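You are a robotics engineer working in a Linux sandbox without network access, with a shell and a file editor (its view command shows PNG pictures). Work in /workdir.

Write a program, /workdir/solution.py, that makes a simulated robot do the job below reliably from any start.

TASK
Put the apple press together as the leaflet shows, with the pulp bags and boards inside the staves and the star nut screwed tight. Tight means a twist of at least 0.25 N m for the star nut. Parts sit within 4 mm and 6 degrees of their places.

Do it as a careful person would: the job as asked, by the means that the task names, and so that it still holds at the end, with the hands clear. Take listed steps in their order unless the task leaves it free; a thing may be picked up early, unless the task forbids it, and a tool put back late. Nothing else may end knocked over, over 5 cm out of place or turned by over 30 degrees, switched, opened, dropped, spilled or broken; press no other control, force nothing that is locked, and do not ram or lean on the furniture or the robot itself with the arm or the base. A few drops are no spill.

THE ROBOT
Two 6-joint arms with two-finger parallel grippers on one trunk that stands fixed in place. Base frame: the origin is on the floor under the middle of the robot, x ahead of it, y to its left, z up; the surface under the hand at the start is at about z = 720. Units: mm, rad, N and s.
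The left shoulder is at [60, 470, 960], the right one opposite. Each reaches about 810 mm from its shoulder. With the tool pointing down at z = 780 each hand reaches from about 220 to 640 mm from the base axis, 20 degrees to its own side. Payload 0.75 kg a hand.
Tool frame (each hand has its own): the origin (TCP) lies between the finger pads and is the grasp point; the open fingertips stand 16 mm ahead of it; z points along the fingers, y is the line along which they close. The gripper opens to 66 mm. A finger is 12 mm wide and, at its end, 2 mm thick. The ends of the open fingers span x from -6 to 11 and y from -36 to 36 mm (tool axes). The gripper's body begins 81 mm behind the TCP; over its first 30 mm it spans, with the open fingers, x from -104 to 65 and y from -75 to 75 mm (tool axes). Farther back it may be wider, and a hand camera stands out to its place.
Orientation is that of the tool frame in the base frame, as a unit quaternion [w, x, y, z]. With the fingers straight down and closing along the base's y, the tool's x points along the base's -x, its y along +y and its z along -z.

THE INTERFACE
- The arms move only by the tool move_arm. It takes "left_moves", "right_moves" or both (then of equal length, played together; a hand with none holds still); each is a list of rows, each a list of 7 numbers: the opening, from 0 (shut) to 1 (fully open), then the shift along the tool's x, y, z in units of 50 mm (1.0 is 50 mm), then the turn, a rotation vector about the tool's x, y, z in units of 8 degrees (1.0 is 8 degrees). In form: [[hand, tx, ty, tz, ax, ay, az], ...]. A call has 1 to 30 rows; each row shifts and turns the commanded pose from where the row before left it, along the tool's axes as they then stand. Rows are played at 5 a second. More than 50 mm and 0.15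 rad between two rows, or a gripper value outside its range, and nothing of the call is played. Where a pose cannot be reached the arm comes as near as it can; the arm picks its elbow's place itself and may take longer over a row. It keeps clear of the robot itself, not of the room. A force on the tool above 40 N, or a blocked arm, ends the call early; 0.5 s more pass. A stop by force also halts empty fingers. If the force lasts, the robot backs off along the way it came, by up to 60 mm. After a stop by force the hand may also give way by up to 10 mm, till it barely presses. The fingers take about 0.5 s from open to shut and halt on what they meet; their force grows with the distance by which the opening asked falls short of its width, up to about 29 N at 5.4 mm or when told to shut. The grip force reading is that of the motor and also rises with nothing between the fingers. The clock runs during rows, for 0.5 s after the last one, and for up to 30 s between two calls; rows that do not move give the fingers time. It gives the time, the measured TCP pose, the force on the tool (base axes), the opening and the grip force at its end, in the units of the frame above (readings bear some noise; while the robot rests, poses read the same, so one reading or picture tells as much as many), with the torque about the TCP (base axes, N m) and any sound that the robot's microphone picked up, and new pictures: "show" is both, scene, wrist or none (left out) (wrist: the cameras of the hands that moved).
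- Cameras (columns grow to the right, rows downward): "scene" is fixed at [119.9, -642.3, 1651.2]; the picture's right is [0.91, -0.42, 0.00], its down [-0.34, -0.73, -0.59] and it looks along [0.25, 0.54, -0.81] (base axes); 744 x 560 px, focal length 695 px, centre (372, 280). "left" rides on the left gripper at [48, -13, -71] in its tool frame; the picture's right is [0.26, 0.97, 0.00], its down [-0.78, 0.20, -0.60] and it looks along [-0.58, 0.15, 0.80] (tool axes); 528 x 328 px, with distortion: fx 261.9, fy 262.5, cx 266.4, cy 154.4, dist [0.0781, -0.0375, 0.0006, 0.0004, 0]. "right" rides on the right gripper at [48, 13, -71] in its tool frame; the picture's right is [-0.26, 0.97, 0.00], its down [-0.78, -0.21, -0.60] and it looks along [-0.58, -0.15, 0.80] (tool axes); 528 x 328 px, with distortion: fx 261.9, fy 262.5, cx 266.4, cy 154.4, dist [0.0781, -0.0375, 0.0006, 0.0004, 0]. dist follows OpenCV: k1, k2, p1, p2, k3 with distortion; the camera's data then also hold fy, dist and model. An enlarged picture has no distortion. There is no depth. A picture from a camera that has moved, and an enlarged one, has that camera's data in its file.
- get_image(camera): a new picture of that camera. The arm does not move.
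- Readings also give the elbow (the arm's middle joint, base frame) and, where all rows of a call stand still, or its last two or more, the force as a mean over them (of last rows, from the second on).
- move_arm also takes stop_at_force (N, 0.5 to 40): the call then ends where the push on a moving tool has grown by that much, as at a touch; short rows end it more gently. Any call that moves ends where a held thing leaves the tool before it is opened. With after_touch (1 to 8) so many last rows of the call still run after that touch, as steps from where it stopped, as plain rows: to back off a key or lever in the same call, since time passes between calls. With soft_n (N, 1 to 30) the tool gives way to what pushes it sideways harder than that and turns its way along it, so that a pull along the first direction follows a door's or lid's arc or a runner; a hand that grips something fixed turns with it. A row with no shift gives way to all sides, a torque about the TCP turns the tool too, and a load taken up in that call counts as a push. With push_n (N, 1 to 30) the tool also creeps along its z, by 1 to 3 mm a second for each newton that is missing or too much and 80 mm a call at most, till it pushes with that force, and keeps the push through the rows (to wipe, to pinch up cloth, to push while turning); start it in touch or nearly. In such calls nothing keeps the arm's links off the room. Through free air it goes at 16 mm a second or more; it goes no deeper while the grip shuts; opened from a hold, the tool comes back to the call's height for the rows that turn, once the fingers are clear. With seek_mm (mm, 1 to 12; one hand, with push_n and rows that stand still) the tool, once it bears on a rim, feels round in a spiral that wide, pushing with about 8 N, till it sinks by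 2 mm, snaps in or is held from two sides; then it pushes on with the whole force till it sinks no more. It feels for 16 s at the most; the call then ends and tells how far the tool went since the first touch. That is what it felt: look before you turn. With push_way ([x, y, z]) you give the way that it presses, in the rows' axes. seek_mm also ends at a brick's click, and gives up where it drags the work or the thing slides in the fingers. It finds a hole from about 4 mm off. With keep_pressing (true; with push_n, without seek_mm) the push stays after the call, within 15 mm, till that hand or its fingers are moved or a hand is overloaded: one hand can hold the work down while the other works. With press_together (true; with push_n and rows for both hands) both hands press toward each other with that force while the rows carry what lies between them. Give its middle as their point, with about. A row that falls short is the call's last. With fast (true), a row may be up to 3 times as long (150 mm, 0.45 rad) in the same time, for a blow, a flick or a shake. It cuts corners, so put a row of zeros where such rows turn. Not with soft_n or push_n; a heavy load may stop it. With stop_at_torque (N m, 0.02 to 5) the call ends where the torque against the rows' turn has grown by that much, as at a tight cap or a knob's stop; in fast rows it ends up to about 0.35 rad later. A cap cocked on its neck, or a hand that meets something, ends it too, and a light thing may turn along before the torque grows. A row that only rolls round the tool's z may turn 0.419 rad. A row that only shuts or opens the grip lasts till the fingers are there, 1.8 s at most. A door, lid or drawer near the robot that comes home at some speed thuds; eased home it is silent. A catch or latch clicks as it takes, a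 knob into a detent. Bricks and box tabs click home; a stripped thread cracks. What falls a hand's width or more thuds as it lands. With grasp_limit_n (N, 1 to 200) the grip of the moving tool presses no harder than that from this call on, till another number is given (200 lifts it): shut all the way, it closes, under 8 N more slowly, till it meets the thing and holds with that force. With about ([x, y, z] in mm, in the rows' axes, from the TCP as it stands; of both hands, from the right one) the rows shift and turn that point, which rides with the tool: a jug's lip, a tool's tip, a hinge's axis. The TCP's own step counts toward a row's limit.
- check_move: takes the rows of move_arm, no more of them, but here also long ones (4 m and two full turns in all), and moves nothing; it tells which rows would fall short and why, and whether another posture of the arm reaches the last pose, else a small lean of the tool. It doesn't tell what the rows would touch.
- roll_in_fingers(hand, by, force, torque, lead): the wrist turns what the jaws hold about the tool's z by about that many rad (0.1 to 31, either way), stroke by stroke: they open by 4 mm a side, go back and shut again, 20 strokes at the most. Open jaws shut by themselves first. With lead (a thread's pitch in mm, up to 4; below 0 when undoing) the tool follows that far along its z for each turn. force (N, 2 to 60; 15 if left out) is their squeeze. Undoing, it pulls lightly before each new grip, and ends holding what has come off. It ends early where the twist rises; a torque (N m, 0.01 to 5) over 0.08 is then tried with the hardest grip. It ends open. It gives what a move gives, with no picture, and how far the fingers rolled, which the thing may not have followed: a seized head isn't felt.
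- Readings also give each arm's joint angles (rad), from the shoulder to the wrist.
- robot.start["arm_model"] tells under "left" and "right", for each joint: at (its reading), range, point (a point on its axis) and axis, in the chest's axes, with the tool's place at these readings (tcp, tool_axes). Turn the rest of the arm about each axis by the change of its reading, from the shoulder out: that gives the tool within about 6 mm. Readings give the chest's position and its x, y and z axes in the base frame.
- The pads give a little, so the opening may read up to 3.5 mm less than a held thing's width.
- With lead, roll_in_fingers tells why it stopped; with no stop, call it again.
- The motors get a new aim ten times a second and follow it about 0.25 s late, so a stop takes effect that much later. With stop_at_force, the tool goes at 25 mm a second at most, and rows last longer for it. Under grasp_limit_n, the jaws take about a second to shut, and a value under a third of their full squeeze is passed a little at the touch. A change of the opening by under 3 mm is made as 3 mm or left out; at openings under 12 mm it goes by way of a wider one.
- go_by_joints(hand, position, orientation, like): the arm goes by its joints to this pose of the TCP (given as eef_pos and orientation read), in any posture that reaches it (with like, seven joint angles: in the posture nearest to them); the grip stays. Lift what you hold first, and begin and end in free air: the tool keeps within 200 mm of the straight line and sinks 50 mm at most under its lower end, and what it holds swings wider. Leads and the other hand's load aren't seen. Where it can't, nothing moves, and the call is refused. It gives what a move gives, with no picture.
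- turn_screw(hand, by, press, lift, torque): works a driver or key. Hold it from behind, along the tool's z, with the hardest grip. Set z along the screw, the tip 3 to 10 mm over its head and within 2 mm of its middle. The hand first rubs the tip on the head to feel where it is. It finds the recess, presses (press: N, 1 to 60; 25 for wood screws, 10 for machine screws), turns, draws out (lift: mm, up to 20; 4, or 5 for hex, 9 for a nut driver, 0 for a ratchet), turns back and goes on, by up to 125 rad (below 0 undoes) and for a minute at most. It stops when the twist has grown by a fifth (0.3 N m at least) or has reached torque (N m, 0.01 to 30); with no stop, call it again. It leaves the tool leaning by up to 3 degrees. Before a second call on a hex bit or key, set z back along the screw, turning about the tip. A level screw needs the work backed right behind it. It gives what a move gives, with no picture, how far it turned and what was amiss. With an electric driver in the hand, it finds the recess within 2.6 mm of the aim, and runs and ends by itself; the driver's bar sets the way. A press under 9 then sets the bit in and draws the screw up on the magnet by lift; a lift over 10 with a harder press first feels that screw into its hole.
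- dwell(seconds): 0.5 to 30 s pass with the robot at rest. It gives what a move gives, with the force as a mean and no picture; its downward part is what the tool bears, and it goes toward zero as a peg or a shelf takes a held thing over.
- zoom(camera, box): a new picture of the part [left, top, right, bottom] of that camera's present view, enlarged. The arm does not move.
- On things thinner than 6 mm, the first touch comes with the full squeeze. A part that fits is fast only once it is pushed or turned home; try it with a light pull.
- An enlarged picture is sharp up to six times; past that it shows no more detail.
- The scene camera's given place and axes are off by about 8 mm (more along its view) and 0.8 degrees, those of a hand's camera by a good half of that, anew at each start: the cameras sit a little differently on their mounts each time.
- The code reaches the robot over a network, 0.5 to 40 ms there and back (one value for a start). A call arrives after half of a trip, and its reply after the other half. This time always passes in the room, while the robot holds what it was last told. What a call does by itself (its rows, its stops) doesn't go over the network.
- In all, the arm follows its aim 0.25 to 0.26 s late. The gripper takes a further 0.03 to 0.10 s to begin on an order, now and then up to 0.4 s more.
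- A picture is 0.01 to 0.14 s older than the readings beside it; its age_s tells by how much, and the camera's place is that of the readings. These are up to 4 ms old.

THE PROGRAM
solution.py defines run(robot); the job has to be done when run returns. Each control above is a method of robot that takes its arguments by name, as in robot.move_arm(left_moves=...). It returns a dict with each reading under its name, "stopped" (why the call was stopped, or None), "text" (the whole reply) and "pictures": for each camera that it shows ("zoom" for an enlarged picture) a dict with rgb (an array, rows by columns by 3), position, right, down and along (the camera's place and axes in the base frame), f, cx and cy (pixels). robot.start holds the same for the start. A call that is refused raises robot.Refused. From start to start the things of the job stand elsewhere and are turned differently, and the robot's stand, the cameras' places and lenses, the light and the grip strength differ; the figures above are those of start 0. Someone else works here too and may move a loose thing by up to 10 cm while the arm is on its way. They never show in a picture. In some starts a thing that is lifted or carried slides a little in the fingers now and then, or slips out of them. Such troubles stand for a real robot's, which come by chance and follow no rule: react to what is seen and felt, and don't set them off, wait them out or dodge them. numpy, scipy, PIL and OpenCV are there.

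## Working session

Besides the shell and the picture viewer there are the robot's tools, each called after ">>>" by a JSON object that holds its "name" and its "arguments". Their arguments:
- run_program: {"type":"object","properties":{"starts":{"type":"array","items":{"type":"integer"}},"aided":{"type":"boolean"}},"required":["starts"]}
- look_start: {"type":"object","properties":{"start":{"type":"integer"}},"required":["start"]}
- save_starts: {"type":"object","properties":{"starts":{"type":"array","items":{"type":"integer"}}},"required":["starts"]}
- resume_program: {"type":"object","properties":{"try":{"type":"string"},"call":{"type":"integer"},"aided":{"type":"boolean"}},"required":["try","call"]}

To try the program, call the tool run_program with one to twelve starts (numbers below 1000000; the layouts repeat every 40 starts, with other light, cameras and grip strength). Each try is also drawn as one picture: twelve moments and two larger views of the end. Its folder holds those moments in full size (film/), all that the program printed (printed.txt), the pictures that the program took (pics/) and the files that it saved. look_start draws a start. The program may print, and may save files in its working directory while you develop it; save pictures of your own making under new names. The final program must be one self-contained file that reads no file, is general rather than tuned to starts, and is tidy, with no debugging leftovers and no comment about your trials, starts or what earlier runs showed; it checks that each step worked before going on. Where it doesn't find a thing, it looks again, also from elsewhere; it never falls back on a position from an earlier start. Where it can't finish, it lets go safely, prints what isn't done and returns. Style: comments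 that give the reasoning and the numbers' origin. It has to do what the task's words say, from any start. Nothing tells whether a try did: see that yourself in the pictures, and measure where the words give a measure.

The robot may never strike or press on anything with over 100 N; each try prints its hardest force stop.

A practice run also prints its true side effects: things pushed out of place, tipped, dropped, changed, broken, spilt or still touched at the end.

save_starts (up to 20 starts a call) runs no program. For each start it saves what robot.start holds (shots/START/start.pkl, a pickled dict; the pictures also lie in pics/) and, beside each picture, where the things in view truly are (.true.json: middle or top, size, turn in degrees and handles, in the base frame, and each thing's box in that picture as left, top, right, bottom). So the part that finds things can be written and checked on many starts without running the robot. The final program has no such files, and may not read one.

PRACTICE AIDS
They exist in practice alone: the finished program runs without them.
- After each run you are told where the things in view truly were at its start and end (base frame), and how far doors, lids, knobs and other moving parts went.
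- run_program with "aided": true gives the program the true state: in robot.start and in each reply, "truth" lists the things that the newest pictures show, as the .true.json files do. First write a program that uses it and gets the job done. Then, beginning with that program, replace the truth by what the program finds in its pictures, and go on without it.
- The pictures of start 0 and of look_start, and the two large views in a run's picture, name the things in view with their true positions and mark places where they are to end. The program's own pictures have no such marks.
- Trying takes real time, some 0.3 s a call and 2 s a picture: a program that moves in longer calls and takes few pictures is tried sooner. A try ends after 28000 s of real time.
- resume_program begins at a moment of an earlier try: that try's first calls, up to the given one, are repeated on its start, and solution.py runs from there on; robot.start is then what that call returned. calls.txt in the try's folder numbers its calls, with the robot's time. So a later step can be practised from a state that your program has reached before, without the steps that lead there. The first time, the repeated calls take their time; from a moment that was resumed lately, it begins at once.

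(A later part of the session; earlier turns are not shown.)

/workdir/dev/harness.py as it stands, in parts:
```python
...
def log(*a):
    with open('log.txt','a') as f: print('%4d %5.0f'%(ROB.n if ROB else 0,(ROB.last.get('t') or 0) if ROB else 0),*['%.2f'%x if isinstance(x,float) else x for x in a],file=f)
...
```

>>> {"name": "run_program", "arguments": {"starts": [2,3,5,8,9,10,11,12,13,14]}}

```text
start 2: the program ran to its end; ended at 753 s after 622 calls; force stops 0; side effects: none; picture: runs/039_start2/film.png
truly, at the start (base frame, mm): apple press pan middle [430.0, 71.0, 810.0], turned -85.0 degrees; oak stave middle [272.0, 440.0, 789.0], turned -90.0 degrees; oak stave middle [272.0, 396.0, 789.0], turned -90.0 degrees; oak stave middle [272.0, 352.0, 789.0], turned -90.0 degrees; oak stave middle [272.0, 308.0, 789.0], turned -90.0 degrees; oak stave middle [272.0, 264.0, 789.0], turned -90.0 degrees; oak stave middle [272.0, 220.0, 789.0], turned -90.0 degrees; oak stave middle [334.0, 440.0, 789.0], turned -90.0 degrees; oak stave middle [334.0, 396.0, 789.0], turned -90.0 degrees; oak stave middle [334.0, 352.0, 789.0], turned -90.0 degrees; oak stave middle [334.0, 308.0, 789.0], turned -90.0 degrees; oak stave middle [334.0, 264.0, 789.0], turned -90.0 degrees; oak stave middle [334.0, 220.0, 789.0], turned -90.0 degrees; basket hoop middle [460.0, 404.0, 751.0], turned -70.0 degrees; pulp bag middle [278.0, -143.0, 771.0], turned -90.0 degrees; half-round pressing board middle [480.0, -191.0, 737.0], turned 12.0 degrees
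truly, at the end (base frame, mm): apple press pan middle [430.0, 71.0, 810.0], turned -85.0 degrees; oak stave middle [446.0, 11.0, 810.0], turned -175.0 degrees; oak stave middle [502.0, 78.0, 810.0], turned 96.0 degrees; oak stave middle [272.0, 352.0, 789.0], turned -90.0 degrees; oak stave middle [272.0, 308.0, 789.0], turned -90.0 degrees; oak stave middle [272.0, 264.0, 789.0], turned -90.0 degrees; oak stave middle [476.0, 22.0, 810.0], turned -146.0 degrees; oak stave middle [496.0, 46.0, 810.0], turned 66.0 degrees; oak stave middle [491.0, 107.0, 810.0], turned 124.0 degrees; oak stave middle [466.0, 127.0, 810.0], turned -24.0 degrees; oak stave middle [334.0, 308.0, 789.0], turned -90.0 degrees; oak stave middle [334.0, 264.0, 789.0], turned -90.0 degrees; oak stave middle [334.0, 220.0, 789.0], turned -90.0 degrees; basket hoop middle [460.0, 404.0, 751.0], turned -70.0 degrees; pulp bag middle [470.0, 75.0, 792.0], turned -85.0 degrees; half-round pressing board middle [410.0, 68.0, 843.0], turned 92.0 degrees
FAILED <run_path>.Stuck: no way was found to bring a stave to its place
calls 622 real 1271 cpu 129 undone: put in 7 x stave, put in 1 x hoop, put in 1 x block, put in 1 x washer, put in 1 x nut, screw the nut tight

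start 3: the program ran to its end; ended at 422 s after 276 calls; force stops 1, the hardest at 43 N; side effects: press bag is still touched; picture: runs/039_start3/film.png
truly, at the start (base frame, mm): apple press pan middle [463.0, 28.0, 810.0], turned -94.0 degrees; oak stave middle [323.0, 394.0, 789.0], turned -87.0 degrees; oak stave middle [326.0, 350.0, 789.0], turned -87.0 degrees; oak stave middle [328.0, 306.0, 789.0], turned -87.0 degrees; oak stave middle [330.0, 262.0, 789.0], turned -87.0 degrees; oak stave middle [333.0, 218.0, 789.0], turned -87.0 degrees; oak stave middle [335.0, 174.0, 789.0], turned -87.0 degrees; oak stave middle [385.0, 397.0, 789.0], turned -87.0 degrees; oak stave middle [387.0, 353.0, 789.0], turned -87.0 degrees; oak stave middle [390.0, 309.0, 789.0], turned -87.0 degrees; oak stave middle [392.0, 265.0, 789.0], turned -87.0 degrees; oak stave middle [394.0, 221.0, 789.0], turned -87.0 degrees; oak stave middle [397.0, 177.0, 789.0], turned -87.0 degrees; basket hoop middle [526.0, 306.0, 751.0], turned -163.0 degrees; pulp bag middle [326.0, -146.0, 771.0], turned 52.0 degrees; half-round pressing board middle [443.0, -269.0, 737.0], turned -162.0 degrees
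truly, at the end (base frame, mm): apple press pan middle [463.0, 28.0, 810.0], turned -94.0 degrees; oak stave middle [323.0, 394.0, 789.0], turned -87.0 degrees; oak stave middle [326.0, 350.0, 789.0], turned -87.0 degrees; oak stave middle [328.0, 306.0, 789.0], turned -87.0 degrees; oak stave middle [330.0, 262.0, 789.0], turned -87.0 degrees; oak stave middle [333.0, 218.0, 789.0], turned -87.0 degrees; oak stave middle [335.0, 174.0, 789.0], turned -87.0 degrees; oak stave middle [385.0, 397.0, 789.0], turned -87.0 degrees; oak stave middle [387.0, 353.0, 789.0], turned -87.0 degrees; oak stave middle [390.0, 309.0, 789.0], turned -87.0 degrees; oak stave middle [392.0, 265.0, 789.0], turned -87.0 degrees; oak stave middle [394.0, 221.0, 789.0], turned -87.0 degrees; oak stave middle [397.0, 177.0, 789.0], turned -87.0 degrees; basket hoop middle [526.0, 306.0, 751.0], turned -163.0 degrees; pulp bag middle [278.0, -472.0, 1033.0], turned -1.0 degrees; half-round pressing board middle [443.0, -269.0, 737.0], turned -162.0 degrees
FAILED <run_path>.Stuck: no way was found to bring a bag to its place
calls 276 real 740 cpu 103 undone: put in 1 x bag, put in 2 x board, put in 12 x stave, put in 1 x hoop, put in 1 x block, put in 1 x washer, put in 1 x nut, screw the nut tight

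start 5: the program ran to its end; ended at 292 s after 195 calls; force stops 0; side effects: none; picture: runs/039_start5/film.png
truly, at the start (base frame, mm): apple press pan middle [316.0, -97.0, 810.0], turned -88.0 degrees; oak stave middle [227.0, 286.0, 789.0], turned -92.0 degrees; oak stave middle [225.0, 242.0, 789.0], turned -92.0 degrees; oak stave middle [224.0, 198.0, 789.0], turned -92.0 degrees; oak stave middle [222.0, 154.0, 789.0], turned -92.0 degrees; oak stave middle [220.0, 110.0, 789.0], turned -92.0 degrees; oak stave middle [218.0, 67.0, 789.0], turned -92.0 degrees; oak stave middle [289.0, 284.0, 789.0], turned -92.0 degrees; oak stave middle [287.0, 240.0, 789.0], turned -92.0 degrees; oak stave middle [286.0, 196.0, 789.0], turned -92.0 degrees; oak stave middle [284.0, 152.0, 789.0], turned -92.0 degrees; oak stave middle [282.0, 108.0, 789.0], turned -92.0 degrees; oak stave middle [280.0, 64.0, 789.0], turned -92.0 degrees; basket hoop middle [452.0, 237.0, 751.0], turned -172.0 degrees; pulp bag middle [229.0, -237.0, 771.0], turned -173.0 degrees; half-round pressing board middle [421.0, -293.0, 737.0], turned -90.0 degrees
truly, at the end (base frame, mm): apple press pan middle [316.0, -97.0, 810.0], turned -88.0 degrees; oak stave middle [224.0, 198.0, 789.0], turned -92.0 degrees; oak stave middle [222.0, 154.0, 789.0], turned -92.0 degrees; oak stave middle [220.0, 110.0, 789.0], turned -92.0 degrees; oak stave middle [218.0, 67.0, 789.0], turned -92.0 degrees; oak stave middle [289.0, 284.0, 789.0], turned -92.0 degrees; oak stave middle [287.0, 240.0, 789.0], turned -92.0 degrees; oak stave middle [286.0, 196.0, 789.0], turned -92.0 degrees; oak stave middle [284.0, 152.0, 789.0], turned -92.0 degrees; oak stave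 middle [282.0, 108.0, 789.0], turned -92.0 degrees; oak stave middle [280.0, 64.0, 789.0], turned -92.0 degrees; basket hoop middle [452.0, 237.0, 751.0], turned -172.0 degrees; pulp bag middle [254.0, -193.0, 767.0], turned 155.0 degrees; half-round pressing board middle [421.0, -293.0, 737.0], turned -90.0 degrees; pulp bag middle [357.0, -97.0, 792.0], turned -88.0 degrees; half-round pressing board middle [421.0, -427.0, 737.0], turned -90.0 degrees
FAILED <run_path>.Stuck: a bag was lost
calls 195 real 567 cpu 75 undone: put in 1 x bag, put in 2 x board, put in 12 x stave, put in 1 x hoop, put in 1 x block, put in 1 x washer, put in 1 x nut, screw the nut tight

start 8: the program ran to its end; ended at 327 s after 231 calls; force stops 0; side effects: press bag on the floor; picture: runs/039_start8/film.png
truly, at the start (base frame, mm): apple press pan middle [430.0, -51.0, 810.0], turned -1.0 degrees; oak stave middle [374.0, 338.0, 789.0], turned -90.0 degrees; oak stave middle [373.0, 294.0, 789.0], turned -90.0 degrees; oak stave middle [373.0, 250.0, 789.0], turned -90.0 degrees; oak stave middle [373.0, 206.0, 789.0], turned -90.0 degrees; oak stave middle [372.0, 162.0, 789.0], turned -90.0 degrees; oak stave middle [372.0, 118.0, 789.0], turned -90.0 degrees; oak stave middle [436.0, 337.0, 789.0], turned -90.0 degrees; oak stave middle [435.0, 293.0, 789.0], turned -90.0 degrees; oak stave middle [435.0, 249.0, 789.0], turned -90.0 degrees; oak stave middle [435.0, 205.0, 789.0], turned -90.0 degrees; oak stave middle [434.0, 161.0, 789.0], turned -90.0 degrees; oak stave middle [434.0, 117.0, 789.0], turned -90.0 degrees; basket hoop middle [580.0, 247.0, 751.0], turned 167.0 degrees; pulp bag middle [355.0, -226.0, 771.0], turned 33.0 degrees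; half-round pressing board middle [578.0, -248.0, 737.0], turned -92.0 degrees
truly, at the end (base frame, mm): apple press pan middle [430.0, -51.0, 810.0], turned -1.0 degrees; oak stave middle [374.0, 338.0, 789.0], turned -90.0 degrees; oak stave middle [373.0, 294.0, 789.0], turned -90.0 degrees; oak stave middle [373.0, 250.0, 789.0], turned -90.0 degrees; oak stave middle [373.0, 206.0, 789.0], turned -90.0 degrees; oak stave middle [372.0, 162.0, 789.0], turned -90.0 degrees; oak stave middle [372.0, 118.0, 789.0], turned -90.0 degrees; oak stave middle [436.0, 337.0, 789.0], turned -90.0 degrees; oak stave middle [435.0, 293.0, 789.0], turned -90.0 degrees; oak stave middle [435.0, 249.0, 789.0], turned -90.0 degrees; oak stave middle [435.0, 205.0, 789.0], turned -90.0 degrees; oak stave middle [434.0, 161.0, 789.0], turned -90.0 degrees; oak stave middle [434.0, 117.0, 789.0], turned -90.0 degrees; basket hoop middle [580.0, 247.0, 751.0], turned 167.0 degrees; pulp bag middle [150.0, -388.0, 21.0], turned -166.0 degrees; half-round pressing board middle [578.0, -248.0, 737.0], turned -92.0 degrees
FAILED <run_path>.Stuck: a bag was lost
calls 231 real 648 cpu 89 undone: put in 1 x bag, put in 2 x board, put in 12 x stave, put in 1 x hoop, put in 1 x block, put in 1 x washer, put in 1 x nut, screw the nut tight

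start 9: the program ran to its end; ended at 332 s after 253 calls; force stops 0; side effects: none; picture: runs/039_start9/film.png
truly, at the start (base frame, mm): apple press pan middle [447.0, 114.0, 810.0], turned -83.0 degrees; oak stave middle [313.0, 486.0, 789.0], turned -89.0 degrees; oak stave middle [314.0, 442.0, 789.0], turned -89.0 degrees; oak stave middle [315.0, 398.0, 789.0], turned -89.0 degrees; oak stave middle [315.0, 354.0, 789.0], turned -89.0 degrees; oak stave middle [316.0, 310.0, 789.0], turned -89.0 degrees; oak stave middle [317.0, 266.0, 789.0], turned -89.0 degrees; oak stave middle [375.0, 487.0, 789.0], turned -89.0 degrees; oak stave middle [376.0, 443.0, 789.0], turned -89.0 degrees; oak stave middle [377.0, 399.0, 789.0], turned -89.0 degrees; oak stave middle [377.0, 355.0, 789.0], turned -89.0 degrees; oak stave middle [378.0, 311.0, 789.0], turned -89.0 degrees; oak stave middle [379.0, 267.0, 789.0], turned -89.0 degrees; basket hoop middle [495.0, 467.0, 751.0], turned 165.0 degrees; pulp bag middle [328.0, -93.0, 771.0], turned -90.0 degrees; half-round pressing board middle [530.0, -144.0, 737.0], turned -75.0 degrees
truly, at the end (base frame, mm): apple press pan middle [447.0, 114.0, 810.0], turned -83.0 degrees; oak stave middle [313.0, 486.0, 789.0], turned -89.0 degrees; oak stave middle [314.0, 442.0, 789.0], turned -89.0 degrees; oak stave middle [315.0, 398.0, 789.0], turned -89.0 degrees; oak stave middle [315.0, 354.0, 789.0], turned -89.0 degrees; oak stave middle [316.0, 310.0, 789.0], turned -89.0 degrees; oak stave middle [317.0, 266.0, 789.0], turned -89.0 degrees; oak stave middle [375.0, 487.0, 789.0], turned -89.0 degrees; oak stave middle [376.0, 443.0, 789.0], turned -89.0 degrees; oak stave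 middle [377.0, 399.0, 789.0], turned -89.0 degrees; oak stave middle [377.0, 355.0, 789.0], turned -89.0 degrees; oak stave middle [378.0, 311.0, 789.0], turned -89.0 degrees; oak stave middle [379.0, 267.0, 789.0], turned -89.0 degrees; basket hoop middle [495.0, 467.0, 751.0], turned 165.0 degrees; pulp bag middle [487.0, 122.0, 792.0], turned -80.0 degrees; half-round pressing board middle [530.0, -144.0, 737.0], turned -75.0 degrees
FAILED <run_path>.Stuck: no way was found to bring a board to its place
calls 253 real 625 cpu 81 undone: put in 2 x board, put in 12 x stave, put in 1 x hoop, put in 1 x block, put in 1 x washer, put in 1 x nut, screw the nut tight

start 10: the program ran to its end; ended at 1297 s after 985 calls; force stops 0; side effects: none; picture: runs/039_start10/film.png
truly, at the start (base frame, mm): apple press pan middle [423.0, -38.0, 810.0], turned -97.0 degrees; oak stave middle [272.0, 340.0, 789.0], turned -90.0 degrees; oak stave middle [272.0, 296.0, 789.0], turned -90.0 degrees; oak stave middle [272.0, 252.0, 789.0], turned -90.0 degrees; oak stave middle [272.0, 208.0, 789.0], turned -90.0 degrees; oak stave middle [272.0, 164.0, 789.0], turned -90.0 degrees; oak stave middle [272.0, 120.0, 789.0], turned -90.0 degrees; oak stave middle [334.0, 340.0, 789.0], turned -90.0 degrees; oak stave middle [334.0, 296.0, 789.0], turned -90.0 degrees; oak stave middle [334.0, 252.0, 789.0], turned -90.0 degrees; oak stave middle [334.0, 208.0, 789.0], turned -90.0 degrees; oak stave middle [334.0, 164.0, 789.0], turned -90.0 degrees; oak stave middle [334.0, 120.0, 789.0], turned -90.0 degrees; basket hoop middle [486.0, 225.0, 751.0], turned 110.0 degrees; pulp bag middle [261.0, -277.0, 771.0], turned 117.0 degrees; half-round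 pressing board middle [459.0, -226.0, 737.0], turned -100.0 degrees
truly, at the end (base frame, mm): apple press pan middle [436.0, -74.0, 810.0], turned -133.0 degrees; oak stave middle [501.0, -64.0, 810.0], turned 107.0 degrees; oak stave middle [457.0, -23.0, 810.0], turned 166.0 degrees; oak stave middle [386.0, -99.0, 810.0], turned 107.0 degrees; oak stave middle [384.0, -67.0, 810.0], turned -103.0 degrees; oak stave middle [429.0, -141.0, 810.0], turned 168.0 degrees; oak stave middle [462.0, -141.0, 810.0], turned -163.0 degrees; oak stave middle [503.0, -96.0, 810.0], turned 77.0 degrees; oak stave middle [485.0, -38.0, 810.0], turned 137.0 degrees; oak stave middle [426.0, -24.0, 810.0], turned 16.0 degrees; oak stave middle [399.0, -40.0, 810.0], turned 47.0 degrees; oak stave middle [401.0, -126.0, 810.0], turned 138.0 degrees; oak stave middle [487.0, -124.0, 810.0], turned -133.0 degrees; basket hoop middle [443.0, -83.0, 875.0], turned 46.0 degrees; pulp bag middle [422.0, -62.0, 792.0], turned 46.0 degrees; half-round pressing board middle [464.0, -102.0, 843.0], turned -134.0 degrees
FAILED <run_path>.Stuck: a nut was lost
calls 985 real 2217 cpu 132 undone: put in 1 x nut, screw the nut tight

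start 11: the program ran to its end; ended at 1477 s after 1142 calls; force stops 0; side effects: none; picture: runs/039_start11/film.png
truly, at the start (base frame, mm): apple press pan middle [381.0, -191.0, 810.0], turned -91.0 degrees; oak stave middle [281.0, 196.0, 789.0], turned -90.0 degrees; oak stave middle [281.0, 152.0, 789.0], turned -90.0 degrees; oak stave middle [281.0, 108.0, 789.0], turned -90.0 degrees; oak stave middle [282.0, 64.0, 789.0], turned -90.0 degrees; oak stave middle [282.0, 20.0, 789.0], turned -90.0 degrees; oak stave middle [282.0, -24.0, 789.0], turned -90.0 degrees; oak stave middle [343.0, 196.0, 789.0], turned -90.0 degrees; oak stave middle [343.0, 152.0, 789.0], turned -90.0 degrees; oak stave middle [343.0, 108.0, 789.0], turned -90.0 degrees; oak stave middle [344.0, 64.0, 789.0], turned -90.0 degrees; oak stave middle [344.0, 20.0, 789.0], turned -90.0 degrees; oak stave middle [344.0, -24.0, 789.0], turned -90.0 degrees; basket hoop middle [468.0, 49.0, 751.0], turned 106.0 degrees; pulp bag middle [284.0, -397.0, 771.0], turned -91.0 degrees; half-round pressing board middle [475.0, -427.0, 737.0], turned -94.0 degrees
truly, at the end (base frame, mm): apple press pan middle [381.0, -191.0, 810.0], turned -91.0 degrees; oak stave middle [393.0, -131.0, 810.0], turned -1.0 degrees; oak stave middle [340.0, -160.0, 810.0], turned 60.0 degrees; oak stave middle [331.0, -191.0, 810.0], turned 90.0 degrees; oak stave middle [453.0, -193.0, 810.0], turned 89.0 degrees; oak stave middle [445.0, -163.0, 810.0], turned -61.0 degrees; oak stave middle [444.0, -223.0, 810.0], turned -122.0 degrees; oak stave middle [363.0, -138.0, 810.0], turned 29.0 degrees; oak stave middle [361.0, -244.0, 810.0], turned 148.0 degrees; oak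 stave middle [338.0, -221.0, 810.0], turned -61.0 degrees; oak stave middle [391.0, -252.0, 810.0], turned 178.0 degrees; oak stave middle [424.0, -140.0, 810.0], turned -32.0 degrees; oak stave middle [421.0, -245.0, 810.0], turned 29.0 degrees; basket hoop middle [393.0, -191.0, 874.0], turned 89.0 degrees; pulp bag middle [420.0, -192.0, 792.0], turned -92.0 degrees; half-round pressing board middle [421.0, -191.0, 843.0], turned -91.0 degrees
calls 1142 real 2377 cpu 156 undone:

start 12: the program ran to its end; ended at 641 s after 515 calls; force stops 0; side effects: none; picture: runs/039_start12/film.png
truly, at the start (base frame, mm): apple press pan middle [479.0, -162.0, 810.0], turned -88.0 degrees; oak stave middle [361.0, 245.0, 789.0], turned -88.0 degrees; oak stave middle [363.0, 201.0, 789.0], turned -88.0 degrees; oak stave middle [365.0, 157.0, 789.0], turned -88.0 degrees; oak stave middle [367.0, 113.0, 789.0], turned -88.0 degrees; oak stave middle [369.0, 69.0, 789.0], turned -88.0 degrees; oak stave middle [371.0, 25.0, 789.0], turned -88.0 degrees; oak stave middle [423.0, 248.0, 789.0], turned -88.0 degrees; oak stave middle [425.0, 204.0, 789.0], turned -88.0 degrees; oak stave middle [427.0, 160.0, 789.0], turned -88.0 degrees; oak stave middle [429.0, 116.0, 789.0], turned -88.0 degrees; oak stave middle [431.0, 72.0, 789.0], turned -88.0 degrees; oak stave middle [433.0, 28.0, 789.0], turned -88.0 degrees; basket hoop middle [552.0, 85.0, 751.0], turned 84.0 degrees; pulp bag middle [363.0, -345.0, 771.0], turned -145.0 degrees; half-round pressing board middle [578.0, -350.0, 737.0], turned -91.0 degrees
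truly, at the end (base frame, mm): apple press pan middle [479.0, -162.0, 810.0], turned -88.0 degrees; oak stave middle [361.0, 245.0, 789.0], turned -88.0 degrees; oak stave middle [363.0, 201.0, 789.0], turned -88.0 degrees; oak stave middle [365.0, 157.0, 789.0], turned -88.0 degrees; oak stave middle [367.0, 113.0, 789.0], turned -88.0 degrees; oak stave middle [518.0, -108.0, 810.0], turned 152.0 degrees; oak stave middle [542.0, -130.0, 810.0], turned -57.0 degrees; oak stave middle [423.0, 248.0, 789.0], turned -88.0 degrees; oak stave middle [425.0, 204.0, 789.0], turned -88.0 degrees; oak stave middle [427.0, 160.0, 789.0], turned -88.0 degrees; oak stave middle [429.0, 116.0, 789.0], turned -88.0 degrees; oak stave middle [431.0, 72.0, 789.0], turned -88.0 degrees; oak stave middle [351.0, -233.0, 780.0], turned -88.0 degrees; basket hoop middle [552.0, 85.0, 751.0], turned 84.0 degrees; pulp bag middle [517.0, -163.0, 792.0], turned -89.0 degrees; half-round pressing board middle [518.0, -160.0, 843.0], turned -88.0 degrees
FAILED <run_path>.Stuck: a stave would not go into its place
calls 515 real 1090 cpu 117 undone: put in 10 x stave, put in 1 x hoop, put in 1 x block, put in 1 x washer, put in 1 x nut, screw the nut tight

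start 13: the program ran to its end; ended at 1342 s after 1047 calls; force stops 0; side effects: none; picture: runs/039_start13/film.png
truly, at the start (base frame, mm): apple press pan middle [347.0, -142.0, 810.0], turned -97.0 degrees; oak stave middle [272.0, 240.0, 789.0], turned -90.0 degrees; oak stave middle [272.0, 196.0, 789.0], turned -90.0 degrees; oak stave middle [272.0, 152.0, 789.0], turned -90.0 degrees; oak stave middle [272.0, 108.0, 789.0], turned -90.0 degrees; oak stave middle [272.0, 64.0, 789.0], turned -90.0 degrees; oak stave middle [272.0, 20.0, 789.0], turned -90.0 degrees; oak stave middle [334.0, 240.0, 789.0], turned -90.0 degrees; oak stave middle [334.0, 196.0, 789.0], turned -90.0 degrees; oak stave middle [334.0, 152.0, 789.0], turned -90.0 degrees; oak stave middle [334.0, 108.0, 789.0], turned -90.0 degrees; oak stave middle [334.0, 64.0, 789.0], turned -90.0 degrees; oak stave middle [334.0, 20.0, 789.0], turned -90.0 degrees; basket hoop middle [477.0, 176.0, 751.0], turned 79.0 degrees; pulp bag middle [264.0, -398.0, 771.0], turned -96.0 degrees; half-round pressing board middle [461.0, -321.0, 737.0], turned 123.0 degrees
truly, at the end (base frame, mm): apple press pan middle [347.0, -142.0, 810.0], turned -97.0 degrees; oak stave middle [309.0, -107.0, 810.0], turned -127.0 degrees; oak stave middle [334.0, -87.0, 810.0], turned -157.0 degrees; oak stave middle [321.0, -191.0, 810.0], turned 143.0 degrees; oak stave middle [395.0, -94.0, 810.0], turned 144.0 degrees; oak stave middle [419.0, -150.0, 810.0], turned 84.0 degrees; oak stave middle [382.0, -199.0, 810.0], turned -157.0 degrees; oak stave middle [298.0, -136.0, 810.0], turned 84.0 degrees; oak stave middle [365.0, -82.0, 810.0], turned 171.0 degrees; oak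 stave middle [302.0, -167.0, 810.0], turned 112.0 degrees; oak stave middle [350.0, -203.0, 810.0], turned 174.0 degrees; oak stave middle [414.0, -119.0, 810.0], turned 114.0 degrees; oak stave middle [407.0, -180.0, 810.0], turned 53.0 degrees; basket hoop middle [358.0, -143.0, 874.0], turned 82.0 degrees; pulp bag middle [328.0, -139.0, 792.0], turned 84.0 degrees; half-round pressing board middle [329.0, -140.0, 843.0], turned 83.0 degrees
calls 1047 real 2255 cpu 129 undone:

start 14: the program ran to its end; ended at 291 s after 206 calls; force stops 0; side effects: none; picture: runs/039_start14/film.png
truly, at the start (base frame, mm): apple press pan middle [462.0, 2.0, 810.0], turned 81.0 degrees; oak stave middle [331.0, 399.0, 789.0], turned -93.0 degrees; oak stave middle [329.0, 355.0, 789.0], turned -93.0 degrees; oak stave middle [327.0, 311.0, 789.0], turned -93.0 degrees; oak stave middle [325.0, 267.0, 789.0], turned -93.0 degrees; oak stave middle [323.0, 223.0, 789.0], turned -93.0 degrees; oak stave middle [320.0, 179.0, 789.0], turned -93.0 degrees; oak stave middle [393.0, 396.0, 789.0], turned -93.0 degrees; oak stave middle [391.0, 352.0, 789.0], turned -93.0 degrees; oak stave middle [389.0, 308.0, 789.0], turned -93.0 degrees; oak stave middle [387.0, 264.0, 789.0], turned -93.0 degrees; oak stave middle [384.0, 220.0, 789.0], turned -93.0 degrees; oak stave middle [382.0, 176.0, 789.0], turned -93.0 degrees; basket hoop middle [502.0, 216.0, 751.0], turned -78.0 degrees; pulp bag middle [317.0, -210.0, 771.0], turned -33.0 degrees; half-round pressing board middle [527.0, -198.0, 737.0], turned -35.0 degrees
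truly, at the end (base frame, mm): apple press pan middle [462.0, 2.0, 810.0], turned 81.0 degrees; oak stave middle [331.0, 399.0, 789.0], turned -93.0 degrees; oak stave middle [329.0, 355.0, 789.0], turned -93.0 degrees; oak stave middle [327.0, 311.0, 789.0], turned -93.0 degrees; oak stave middle [325.0, 267.0, 789.0], turned -93.0 degrees; oak stave middle [323.0, 223.0, 789.0], turned -93.0 degrees; oak stave middle [320.0, 179.0, 789.0], turned -93.0 degrees; oak stave middle [393.0, 396.0, 789.0], turned -93.0 degrees; oak stave middle [391.0, 352.0, 789.0], turned -93.0 degrees; oak stave middle [389.0, 308.0, 789.0], turned -93.0 degrees; oak stave middle [387.0, 264.0, 789.0], turned -93.0 degrees; oak stave middle [384.0, 220.0, 789.0], turned -93.0 degrees; oak stave middle [382.0, 176.0, 789.0], turned -93.0 degrees; basket hoop middle [502.0, 216.0, 751.0], turned -78.0 degrees; pulp bag middle [423.0, 7.0, 792.0], turned 81.0 degrees; half-round pressing board middle [421.0, 9.0, 843.0], turned 80.0 degrees
FAILED <run_path>.Stuck: no way was found to bring a board to its place
calls 206 real 605 cpu 83 undone: put in 1 x board, put in 12 x stave, put in 1 x hoop, put in 1 x block, put in 1 x washer, put in 1 x nut, screw the nut tight
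```

```bash
sort -n /tmp/mem.txt | tail -1
```

```text
2683
```

```bash
cd /workdir; pkill -f "sleep 10"
cat > dev/lg.sh <<'EOF'
#!/bin/bash
# dev/lg.sh RUN FROM TO [all]
awk -v a=$2 -v b=$3 '$1+0>=a && $1+0<=b && $1 ~ /^[0-9]+$/' /workdir/runs/$1/log.txt | { if [ -z "$4" ]; then grep -vE "  fit|bring|sink|CHECKP"; else cat; fi; } | sed -E 's/ +/ /g; s/\[ /[/g; s/^ ([0-9]+) [0-9]+ /\1 /' | cut -c1-190
EOF
chmod +x dev/lg.sh; dev/lg.sh 039_start3 95 280 | head -40; echo; dev/lg.sh 039_start5 95 200 | head -40
```

```text
96 confirm ['hoop', 'bag', 'bag', 'block', 'washer', 'board', 'board'] false: ['bag', 'board']
100 confirm ['board'] false: ['board']
104 confirm ['board'] false: ['board']
138 cover 17
138 candidates bag 0.71 (304,-376) l1 | 0.39 (512,-173) l91 | 0.27 (344,-287) l88 | 0.21 (464,-177) l88 | 0.17 (344,-241) l93
138 candidates nut 0.10 (270,255) l89 | 0.10 (259,227) l86 | 0.10 (226,-90) l93 | 0.09 (235,-80) l87 | 0.08 (258,196) l85
138 candidates board 0.61 (621,-250) l2 | 0.18 (223,-11) l0 | 0.16 (226,520) l9 | 0.16 (226,557) l7 | 0.06 (223,-60) l1
148 confirm ['bag', 'board'] false: []
180 cover 16
180 candidates nut 0.41 (411,-377) l3 | 0.10 (259,285) l56 | 0.07 (265,402) l89 | 0.05 (258,352) l52 | 0.02 (272,270) l94
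184 confirm ['nut'] false: []
184 pan [477.28 23.77 822.03] z 720.03 lean 0.03 yaw -94.04
184 leaflet [726.46 74.73 849.16] z 720.66 lean 0.06 yaw 0.83
184 rack's board [363.34 283.21 734.32] z 729.32 lean 0.05 yaw 2.98
184 work board [431.06 -263.85 724.22] z 719.72 lean 0.02 yaw -0.12
184 hoop [530.29 304.12 751.97] z 729.47 lean 0.22 yaw -163.06
184 bag [330.2 -148.94 771.65] z 729.25 lean 0.82 yaw 51.16
184 block [430.41 -179.44 743.01] z 728.76 lean 0.14 yaw -0.68
184 washer [320.26 -262.16 734.96] z 728.96 lean 0.48 yaw -0.77
184 board [446.37 -273.5 737.1 ] z 728.94 lean 0.41 yaw -161.73
184 bag [303.09 -374.98 771.41] z 729.13 lean 0.49 yaw 86.93
184 board [620.87 -250.15 728.01] z 719.74 lean 0.51 yaw -104.68
184 nut [413.22 -377.3 742.49] z 728.49 lean 0.17 yaw 41.34
184 left off [-1.61 0.09 -0.56 6.23 -0.43 -1.55] base [0.17 4.49 -1.63] cast [-0.03 0. ]
184 right off [-0.96 -0.57 0.02 2.66 -0.66 0.31] base [0.34 -4.76 -0.31] cast [0. -0.05]
184 order bag0 bag6
184 plan bag0 right [303.09 -374.98 771.41] -> bag0 [477.24 23.78 750.03] cost 1.49 tilt 32 w 37.65 way [24.96 -1.76 44.99]
194 take True width 39.40 of 37.65
210 arrive True off [0.19 0.31 25.72] [0.12 0.27 -0.23] grasp off 1.9 mm 2.4 deg
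211 enter True off [0.87 0.04 6.88] [0.09 -0.13 -0.23] F [0.6 0.9 -0.2]
217 deliver True off [0.25 0.22 0.48] [0.37 0.4 -0.33]
220 FILLED bag0 misfit 1.7 mm 0.4 deg
220 plan bag6 right [330.09 -148.8 771.66] -> bag6 [476.86 24.42 750.09] cost 2.12 tilt 24 w 39.28 way [-24.92 1.66 45.01]
231 take True width 41.10 of 39.28
243 arrive True off [0.17 1.28 25.25] [-0.2 -0.07 -0.11] grasp off 1.1 mm 0.8 deg
244 enter True off [0.04 1.7 3.33] [0.22 0.39 -0.05] F [-2.4 -4.4 -1.7]
249 deliver False off [1.37 26.44 45.41] [0.37 0.45 0.77]
249 plan bag6 right held -> bag6 [476.74 24.61 750.24] cost 0.70 tilt 24 w 42.10 way [-24.92 1.63 45.02]
262 arrive True off [3.57 0.77 24.89] [-0.32 -0.32 -0.19] grasp off 0.3 mm 0.2 deg
265 enter True off [0.25 0.48 12.79] [0.4 0.04 0.59] F [-5.8 -8.9 12.5]

102 take True width 39.50 of 37.65
117 arrive True off [0.09 0.23 24.03] [-0.13 0.04 0.03] grasp off 0.8 mm 2.0 deg
118 enter True off [-0.4 0.5 8.28] [-0.14 0.23 0.39] F [0.4 1.6 -0.8]
125 deliver True off [-0.21 -0.52 -0.08] [-0.19 0.28 0.17]
129 FILLED bag0 misfit 0.8 mm 0.2 deg
129 plan bag6 right [227.88 -238.1 772.02] -> bag6 [325.24 -100.01 750.19] cost 1.31 tilt 16 w 37.65 way [-25.01 -0.59 44.99]
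140 take True width 39.00 of 37.65
144 STOP move_arm stopped in row 5 (right hand): the held thing left the tool; the commanded pose is now the measured one
145 LOST bag [243.49 -198.76 844.14] held
145 let go of nothing, width 0.00
161 cover 7
161 candidates bag 0.34 (261,-186) l97 | 0.20 (256,-192) l4 | 0.20 (251,-191) l86
193 cover 16
193 candidates bag 0.42 (253,-174) l94 | 0.29 (706,22) l91 | 0.14 (711,-70) l88 | 0.08 (280,-204) l4 | 0.07 (682,44) l4
193 Traceback (most recent call last):
```

```bash
cd /workdir; dev/lg.sh 039_start8 95 240 | grep -v "candidates\|cover" | head -40
```

```text
95 confirm ['hoop', 'bag', 'bag', 'block', 'nut', 'washer', 'board', 'board'] false: []
95 pan [430.97 -42.87 821.92] z 719.92 lean 0.04 yaw -1.79
95 leaflet [813.28 9.06 849.05] z 720.50 lean 0.09 yaw 14.61
95 rack's board [408.67 224.38 733.87] z 728.87 lean 0.09 yaw -1.07
95 work board [480.04 -316.7 724.35] z 719.85 lean 0.01 yaw 87.08
95 hoop [584.96 243.11 751.46] z 728.96 lean 0.65 yaw 166.23
95 bag [354.6 -229.67 772.19] z 729.56 lean 0.25 yaw 32.43
95 bag [383.47 -419.79 771.82] z 729.25 lean 0.21 yaw -40.43
95 block [481.77 -212.88 743. ] z 728.75 lean 0.36 yaw 0.01
95 nut [525.36 -479.74 733.51] z 719.51 lean 0.29 yaw 12.45
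95 washer [507.84 -294.21 735.17] z 729.17 lean 0.17 yaw -0.08
95 board [643.36 -376.84 734.61] z 725.68 lean 5.87 yaw 165.67
95 board [578.79 -253.82 736.65] z 728.42 lean 0.44 yaw -93.20
95 left off [-0.13 0.16 -0.5 2.12 -1.15 1.49] base [-0.41 3.36 -0.51] cast [-0.07 0.04]
95 right off [-0.78 0.46 -0.65 0.59 2.04 2.5 ] base [-0.14 -1.03 2.45] cast [-0. 0.01]
95 order bag6 bag0
95 plan bag6 right [383.47 -419.79 771.82] -> bag6 [431.03 -42.89 749.92] cost 1.13 tilt 16 w 37.65 way [-0.81 -24.98 45.01]
103 take True width 38.50 of 37.65
115 arrive True off [0.74 -0.27 23.47] [0.13 0.13 -0.13] grasp off 2.1 mm 0.6 deg
116 enter True off [0.66 0.19 8.81] [0.1 0.25 -0.08] F [1.6 1.1 -0.3]
122 deliver False off [2.65 29. 41.5 ] [1.73 -0.33 -0.41]
122 plan bag6 right held -> bag6 [431.37 -42.97 749.86] cost 0.04 tilt 17 w 39.50 way [-0.8 -24.97 45.01]
137 arrive True off [0.94 -2.07 25.01] [-0.13 0.09 0.04] grasp off 0.4 mm 1.3 deg
138 enter True off [-2.19 -0.92 8.58] [-0.26 0.17 -0.18] F [-0.1 -0.1 -0.1]
144 deliver True off [-1.36 1.7 0.58] [0.27 0.13 -0.43]
148 FILLED bag6 misfit 1.4 mm 1.5 deg
148 plan bag0 right [355.17 -229.34 772.23] -> station [292.15 -153.67 720. ] cost 0.06 tilt 0 w 41.00 way [0. 0. 36.]
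159 take True width 40.90 of 41.00
172 arrive True off [1.4 1.26 5.25] [-0.05 0.14 -0.25] grasp off 1.1 mm 0.9 deg
177 SOUND ['heard: thud']
178 deliver True off [1.99 1.61 -1.26] [0.4 -0.04 -0.18]
181 LOST bag [290.1 -184.48 761.44] 
185 confirm ['bag'] false: ['bag']
229 Traceback (most recent call last):
```

```bash
cd /workdir; dev/lg.sh 039_start8 148 186 all; cat dev/dv.py; ls runs/039_start8/film | head -20
```

```text
148 fit 76 bag slr like 0.38 score 0.71 col 0.47 n 268 surp 2.5 moved [0.04 -1.25 -0.67] [-1.49 0.24 -1.13]
148 fit 77 bag slr like 0.36 score 0.72 col 0.47 n 267 surp 1.7 moved [-0.68 -2.07 -0.97] [-2.06 0.5 -1.13]
148 fit 78 bag slr like 0.39 score 0.70 col 0.49 n 284 surp 2.0 moved [0.84 7.75 3.18] [5.08 -0.63 0.54]
148 FILLED bag6 misfit 1.4 mm 1.5 deg
148 CHECKPOINT bag6
148 plan bag0 right [355.17 -229.34 772.23] -> station [292.15 -153.67 720. ] cost 0.06 tilt 0 w 41.00 way [0. 0. 36.]
154 fit 79 pan r like 0.55 score 0.79 col 0.94 n 351 surp 2.2 moved [0.1 -0.06 0.02] [-0.01 -0. 0.02]
155 fit 80 bag slr like 0.53 score 0.75 col 0.78 n 241 surp 2.0 moved [-0.53 -0.25 0.25] [-0.06 -0.19 -0.05]
156 bring (tool axes) [-0.57 -0.84 0.75] -> [-0.57 -0.84 0.75] 0
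157 bring (tool axes) [0.17 -0.96 -0.45] -> [0.17 -0.96 -0.45] 0
159 take True width 40.90 of 41.00
162 fit 81 pan sr like 0.64 score 0.79 col 0.85 n 932 surp 1.8 moved [0.01 -0. -0. ] [-0. 0. -0.]
167 fit 82 bag slr like 0.63 score 0.79 col 0.52 n 303 surp 1.8 moved [-0.1 -0.44 -1.82] [-0.57 0.4 0.14]
171 fit 83 bag slr like 0.55 score 0.74 col 0.59 n 294 surp 1.7 moved [-0.51 0.29 0.02] [0.11 0.2 0.02]
172 bring (tool axes) [-2.01 2.32 0.96] -> [-1.4 1.27 0.72] 1
172 arrive True off [1.4 1.26 5.25] [-0.05 0.14 -0.25] grasp off 1.1 mm 0.9 deg
173 sink -1.00 off [1.96 1.48 -0.99] [0.2 0.02 -0.18] F [-2.5 -3.1 6.5]
176 fit 84 bag slr like 0.52 score 0.73 col 0.52 n 287 surp 1.3 moved [0. -0.21 -0.3 ] [-0.21 0.07 0.01]
177 SOUND ['heard: thud']
178 deliver True off [1.99 1.61 -1.26] [0.4 -0.04 -0.18]
181 fit 85 bag slr like -0.00 score 0.30 col 0.01 n 348 surp 2.4 moved [-1.64 0.71 -0.27] [0.6 -0.56 0.81]
181 fit 86 bag slr like -0.00 score 0.31 col 0.01 n 330 surp 3.3 moved [0.28 12.61 -0.51] [9.52 -3.67 0.3 ]
181 fit 87 bag slr like -0.00 score 0.34 col 0.00 n 380 surp 2.8 moved [-10.29 8.52 -7.4 ] [-0.02 -4.32 4.98]
181 LOST bag [290.1 -184.48 761.44] 
183 fit 88 bag r like -0.01 score 0.43 col 0.03 n 130 surp 5.4 moved [-7.9 -19.96 0.73] [-4.1 -4.05 5.36]
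185 fit 89 bag r like 0.02 score 0.37 col 0.10 n 140 surp 3.8 moved [11.88 -3.87 5.57] [5.7 -6.88 2.14]
185 confirm ['bag'] false: ['bag']
# python dev/dv.py RUN glob [cols] [scale] -> /tmp/v.png montage of dbg pictures
import sys,glob,cv2,numpy as np,os
fs=[]
for g in sys.argv[2].split(','): fs+=sorted(glob.glob(f'/workdir/runs/{sys.argv[1]}/dbg/{g}*'))
cols=int(sys.argv[3]) if len(sys.argv)>3 else 3; sc=float(sys.argv[4]) if len(sys.argv)>4 else 1
w,h=int(528*sc),int(328*sc); M=np.zeros((h*((len(fs)+cols-1)//cols),w*cols,3),np.uint8)
for k,f in enumerate(fs):
    im=cv2.imread(f); s=min(w/im.shape[1],h/im.shape[0]); im=cv2.resize(im,None,fx=s,fy=s,interpolation=cv2.INTER_AREA if s<1 else cv2.INTER_CUBIC)[:h,:w]
    for c,t in(((0,0,0),3),((255,255,255),1)): cv2.putText(im,os.path.basename(f)[:-4],(4,16),0,.5,c,t)
    M[k//cols*h:k//cols*h+im.shape[0],k%cols*w:k%cols*w+im.shape[1]]=im
cv2.imwrite('/tmp/v.png',M); print(len(fs))
00_0s.png
01_21s.png
02_40s.png
03_64s.png
04_81s.png
05_100s.png
06_113s.png
07_163s.png
08_195s.png
09_237s.png
10_281s.png
11_327s.png
```

View /workdir/runs/039_start8/film.png

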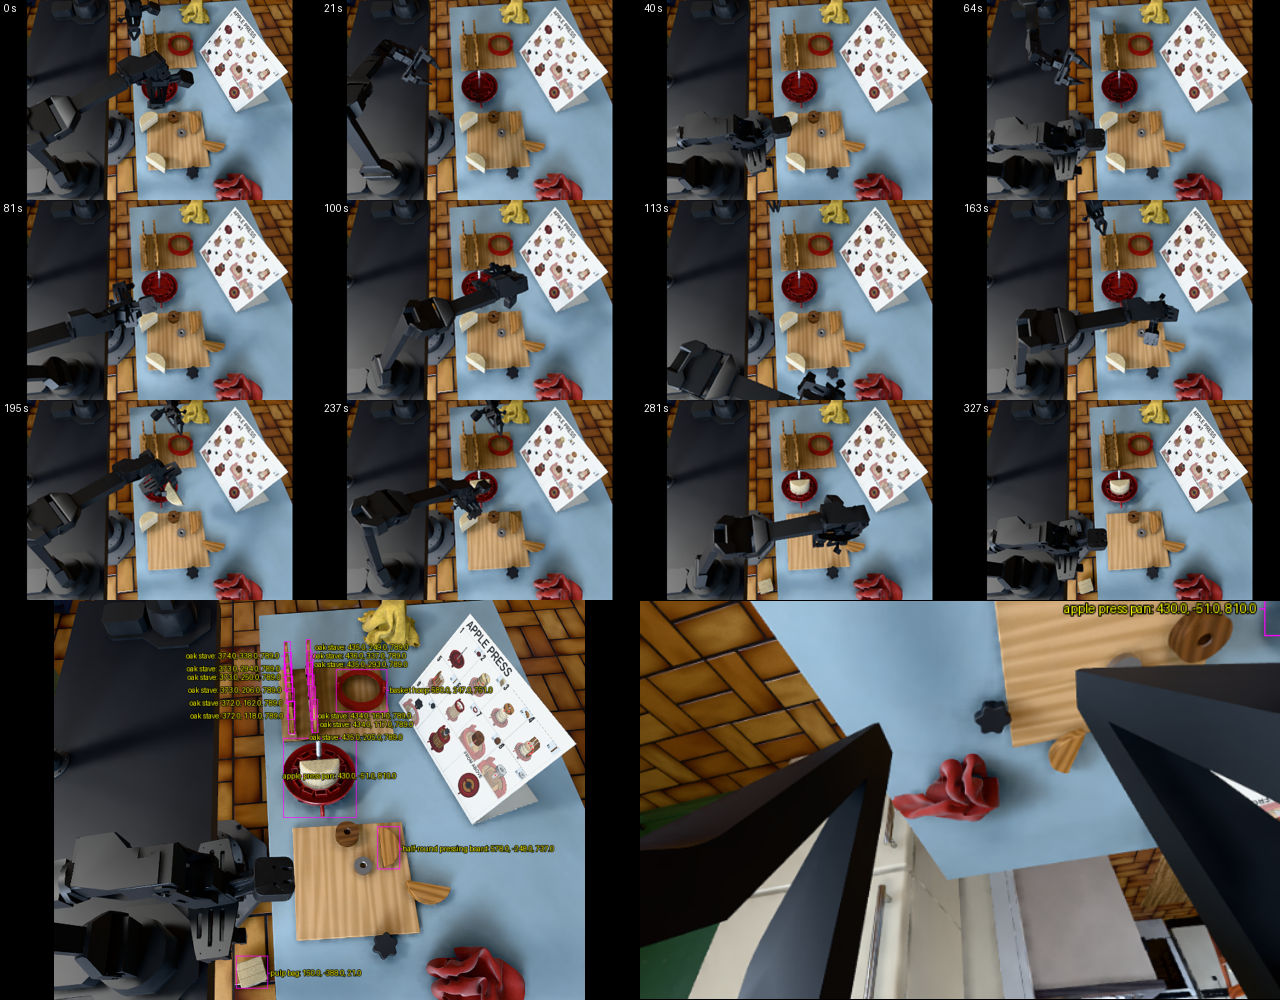

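```bash
cd /workdir; dev/lg.sh 039_start3 244 280 all | head -40; echo; for n in 9 14; do grep -E "^ *[0-9]+ +[0-9]+ (pan|board|bag|work board|block|nut|washer) \[" runs/039_start$n/log.txt | sed -E 's/ +/ /g'; dev/lg.sh 039_start$n 120 260 | grep -E "plan|FILLED|deliver F|LOST"; done
```

```text
244 sink 7.50 off [0.04 1.7 3.33] [0.22 0.39 -0.05] F [-2.4 -4.4 -1.7]
244 enter True off [0.04 1.7 3.33] [0.22 0.39 -0.05] F [-2.4 -4.4 -1.7]
245 sink -1.00 off [0.18 1.77 -0.18] [0.26 0.42 0.01] F [-1.9 -2. 1. ]
247 fit 130 pan r like 0.62 score 0.81 col 0.80 n 282 surp 1.9 moved [0.02 0.02 -0. ] [-0. 0. -0.]
248 fit 131 bag lr like 0.52 score 0.76 col 0.57 n 190 surp 2.1 moved [-0.48 -0.04 -0.29] [0.01 0.25 0.28]
249 deliver False off [1.37 26.44 45.41] [0.37 0.45 0.77]
249 plan bag6 right held -> bag6 [476.74 24.61 750.24] cost 0.70 tilt 24 w 42.10 way [-24.92 1.63 45.02]
250 fit 132 pan l like 0.61 score 0.77 col 0.81 n 857 surp 3.0 moved [-0.13 -0.16 0.01] [0. -0. -0.01]
253 fit 133 bag lr like 0.44 score 0.75 col 0.47 n 228 surp 2.7 moved [0.22 0.77 0.01] [0.16 -0.14 -0.07]
253 fit 134 bag lr like 0.44 score 0.75 col 0.47 n 229 surp 2.7 moved [0.31 0.8 0.04] [0.13 -0.22 -0.17]
253 fit 135 bag lr like 0.42 score 0.72 col 0.48 n 228 surp 2.4 moved [0.24 1.02 -0.01] [-0.01 -0.21 0.28]
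256 fit 136 pan r like 0.61 score 0.81 col 0.84 n 253 surp 1.2 moved [0.01 0.03 0. ] [0. 0. -0.]
257 fit 137 bag lr like 0.48 score 0.72 col 0.48 n 218 surp 2.1 moved [0.2 -0.7 0.32] [-0.23 -0.1 0.03]
257 fit 138 bag lr like 0.46 score 0.72 col 0.48 n 218 surp 2.0 moved [0.32 -0.78 0.39] [-0.23 -0.15 0.01]
257 fit 139 bag lr like 0.48 score 0.72 col 0.48 n 219 surp 2.0 moved [0.35 -0.69 0.37] [-0.2 -0.11 0.07]
262 bring (tool axes) [2.09 -1.59 0.82] -> [-3.63 0.78 0.6 ] 5
262 arrive True off [3.57 0.77 24.89] [-0.32 -0.32 -0.19] grasp off 0.3 mm 0.2 deg
263 sink 7.50 off [2.86 -0.43 15.12] [-0.24 -0.45 0.11] F [-9.5 -14.3 9. ]
265 enter True off [0.25 0.48 12.79] [0.4 0.04 0.59] F [-5.8 -8.9 12.5]
266 sink -1.00 off [0.6 -2.76 12.8 ] [-0.14 -0.35 0.73] F [-10.9 -18.2 24.5]
267 STOP move_arm stopped in row 5 (right hand): the force on the tool passed its limit at 43 N (the readings are from after the stop); the commanded pose is now the measured one
269 plan bag6 right held -> bag6 [476.63 24.51 750.27] cost 0.63 tilt 24 w 42.00 way [-24.92 1.63 45.02]
271 fit 140 pan lr like 0.63 score 0.79 col 0.80 n 1033 surp 3.7 moved [-0.13 -0.17 0.01] [0. 0. -0.01]
274 fit 141 bag lr like 0.52 score 0.77 col 0.49 n 235 surp 5.0 moved [-0.14 -1.79 3.4 ] [0.57 -0.02 -0.11]
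274 fit 142 bag lr like 0.53 score 0.77 col 0.49 n 235 surp 3.1 moved [-0.15 -2.34 4.04] [0.7 -0.03 -0.23]
274 arrive False off [-0.26 25.77 47.63] [-0.15 -0.73 0.21] grasp off 4.1 mm 0.6 deg
274 deliver False off [-0.26 25.77 47.63] [-0.15 -0.73 0.21]
274 Traceback (most recent call last):

 138 0 pan [461.68 116.59 822.2 ] z 720.20 lean 0.02 yaw -82.21
 138 0 work board [ 432.79 -157.86 723.91] z 719.41 lean 0.01 yaw 0.28
 138 0 bag [ 346.21 -226.79 771.54] z 728.97 lean 0.17 yaw 123.66
 138 0 bag [333.99 -91.99 771.38] z 728.48 lean 0.87 yaw -90.29
 138 0 block [420.13 -53.82 743.25] z 729.00 lean 0.15 yaw -0.61
 138 0 washer [ 460.32 -132.1 734.93] z 728.93 lean 0.03 yaw -0.10
 138 0 board [ 628.25 -248.55 728.28] z 720.46 lean 0.36 yaw 178.91
 138 0 board [ 535.93 -140.98 736.83] z 728.66 lean 0.32 yaw -75.05
 138 0 nut [ 301.81 -336.23 733.58] z 719.58 lean 0.47 yaw 16.93
138 plan bag0 left [333.99 -91.99 771.38] -> bag0 [461.7 116.59 750.2 ] cost 1.25 tilt 16 w 37.65 way [24.75 3.39 45.01]
173 plan bag0 left [489.62 121.35 791.8 ] -> bag0 [462.9 116.02 750.14] cost 1.21 tilt 16 w 37.65 way [24.77 3.3 45.01]
213 FILLED bag0 misfit 1.9 mm 0.5 deg
213 plan bag6 right [346.04 -227.24 771.56] -> bag6 [462.41 115.23 750.21] cost 3.67 tilt 40 w 37.65 way [-24.79 -3.27 45. ]
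251 FILLED bag6 misfit 1.5 mm 0.4 deg
 97 0 pan [452.7 5.39 822.38] z 720.38 lean 0.01 yaw 81.29
 97 0 work board [ 430.37 -259.35 724.07] z 719.57 lean 0.02 yaw 0.44
 97 0 bag [ 308.41 -409.13 769.22] z 727.40 lean 9.49 yaw 86.91
 97 0 bag [ 319.66 -208.9 771.73] z 729.23 lean 0.11 yaw -32.43
 97 0 block [ 429.19 -173.05 742.97] z 728.72 lean 0.61 yaw 0.51
 97 0 nut [ 437.16 -427.41 733.44] z 719.44 lean 0.45 yaw 20.95
 97 0 washer [ 429.37 -258.76 734.82] z 728.82 lean 0.10 yaw 0.59
 97 0 board [ 529.12 -195.6 736.56] z 730.22 lean 3.17 yaw -34.21
 97 0 board [ 547.68 -296.6 736.61] z 723.23 lean 10.62 yaw 179.64
131 FILLED bag6 misfit 0.3 mm 0.6 deg
131 plan bag0 right [319.12 -208.56 771.7 ] -> bag0 [452.64 5.83 750.31] cost 1.25 tilt 16 w 37.65 way [-24.7 3.82 45. ]
166 FILLED bag0 misfit 1.1 mm 0.7 deg
166 plan board0 right [528.87 -195.57 736.5 ] -> board0 [452.85 5.89 835.3 ] cost 2.09 tilt 16 w 40.79 way [-24.7 3.82 27. ]
185 deliver False off [0.52 27.32 25.16] [2.32 -1.06 -3.54]
185 plan board0 right held -> board0 [452.75 6.2 835.36] cost 0.21 tilt 15 w 40.40 way [-24.7 3.81 27. ]
204 FILLED board0 misfit 1.1 mm 0.1 deg
```

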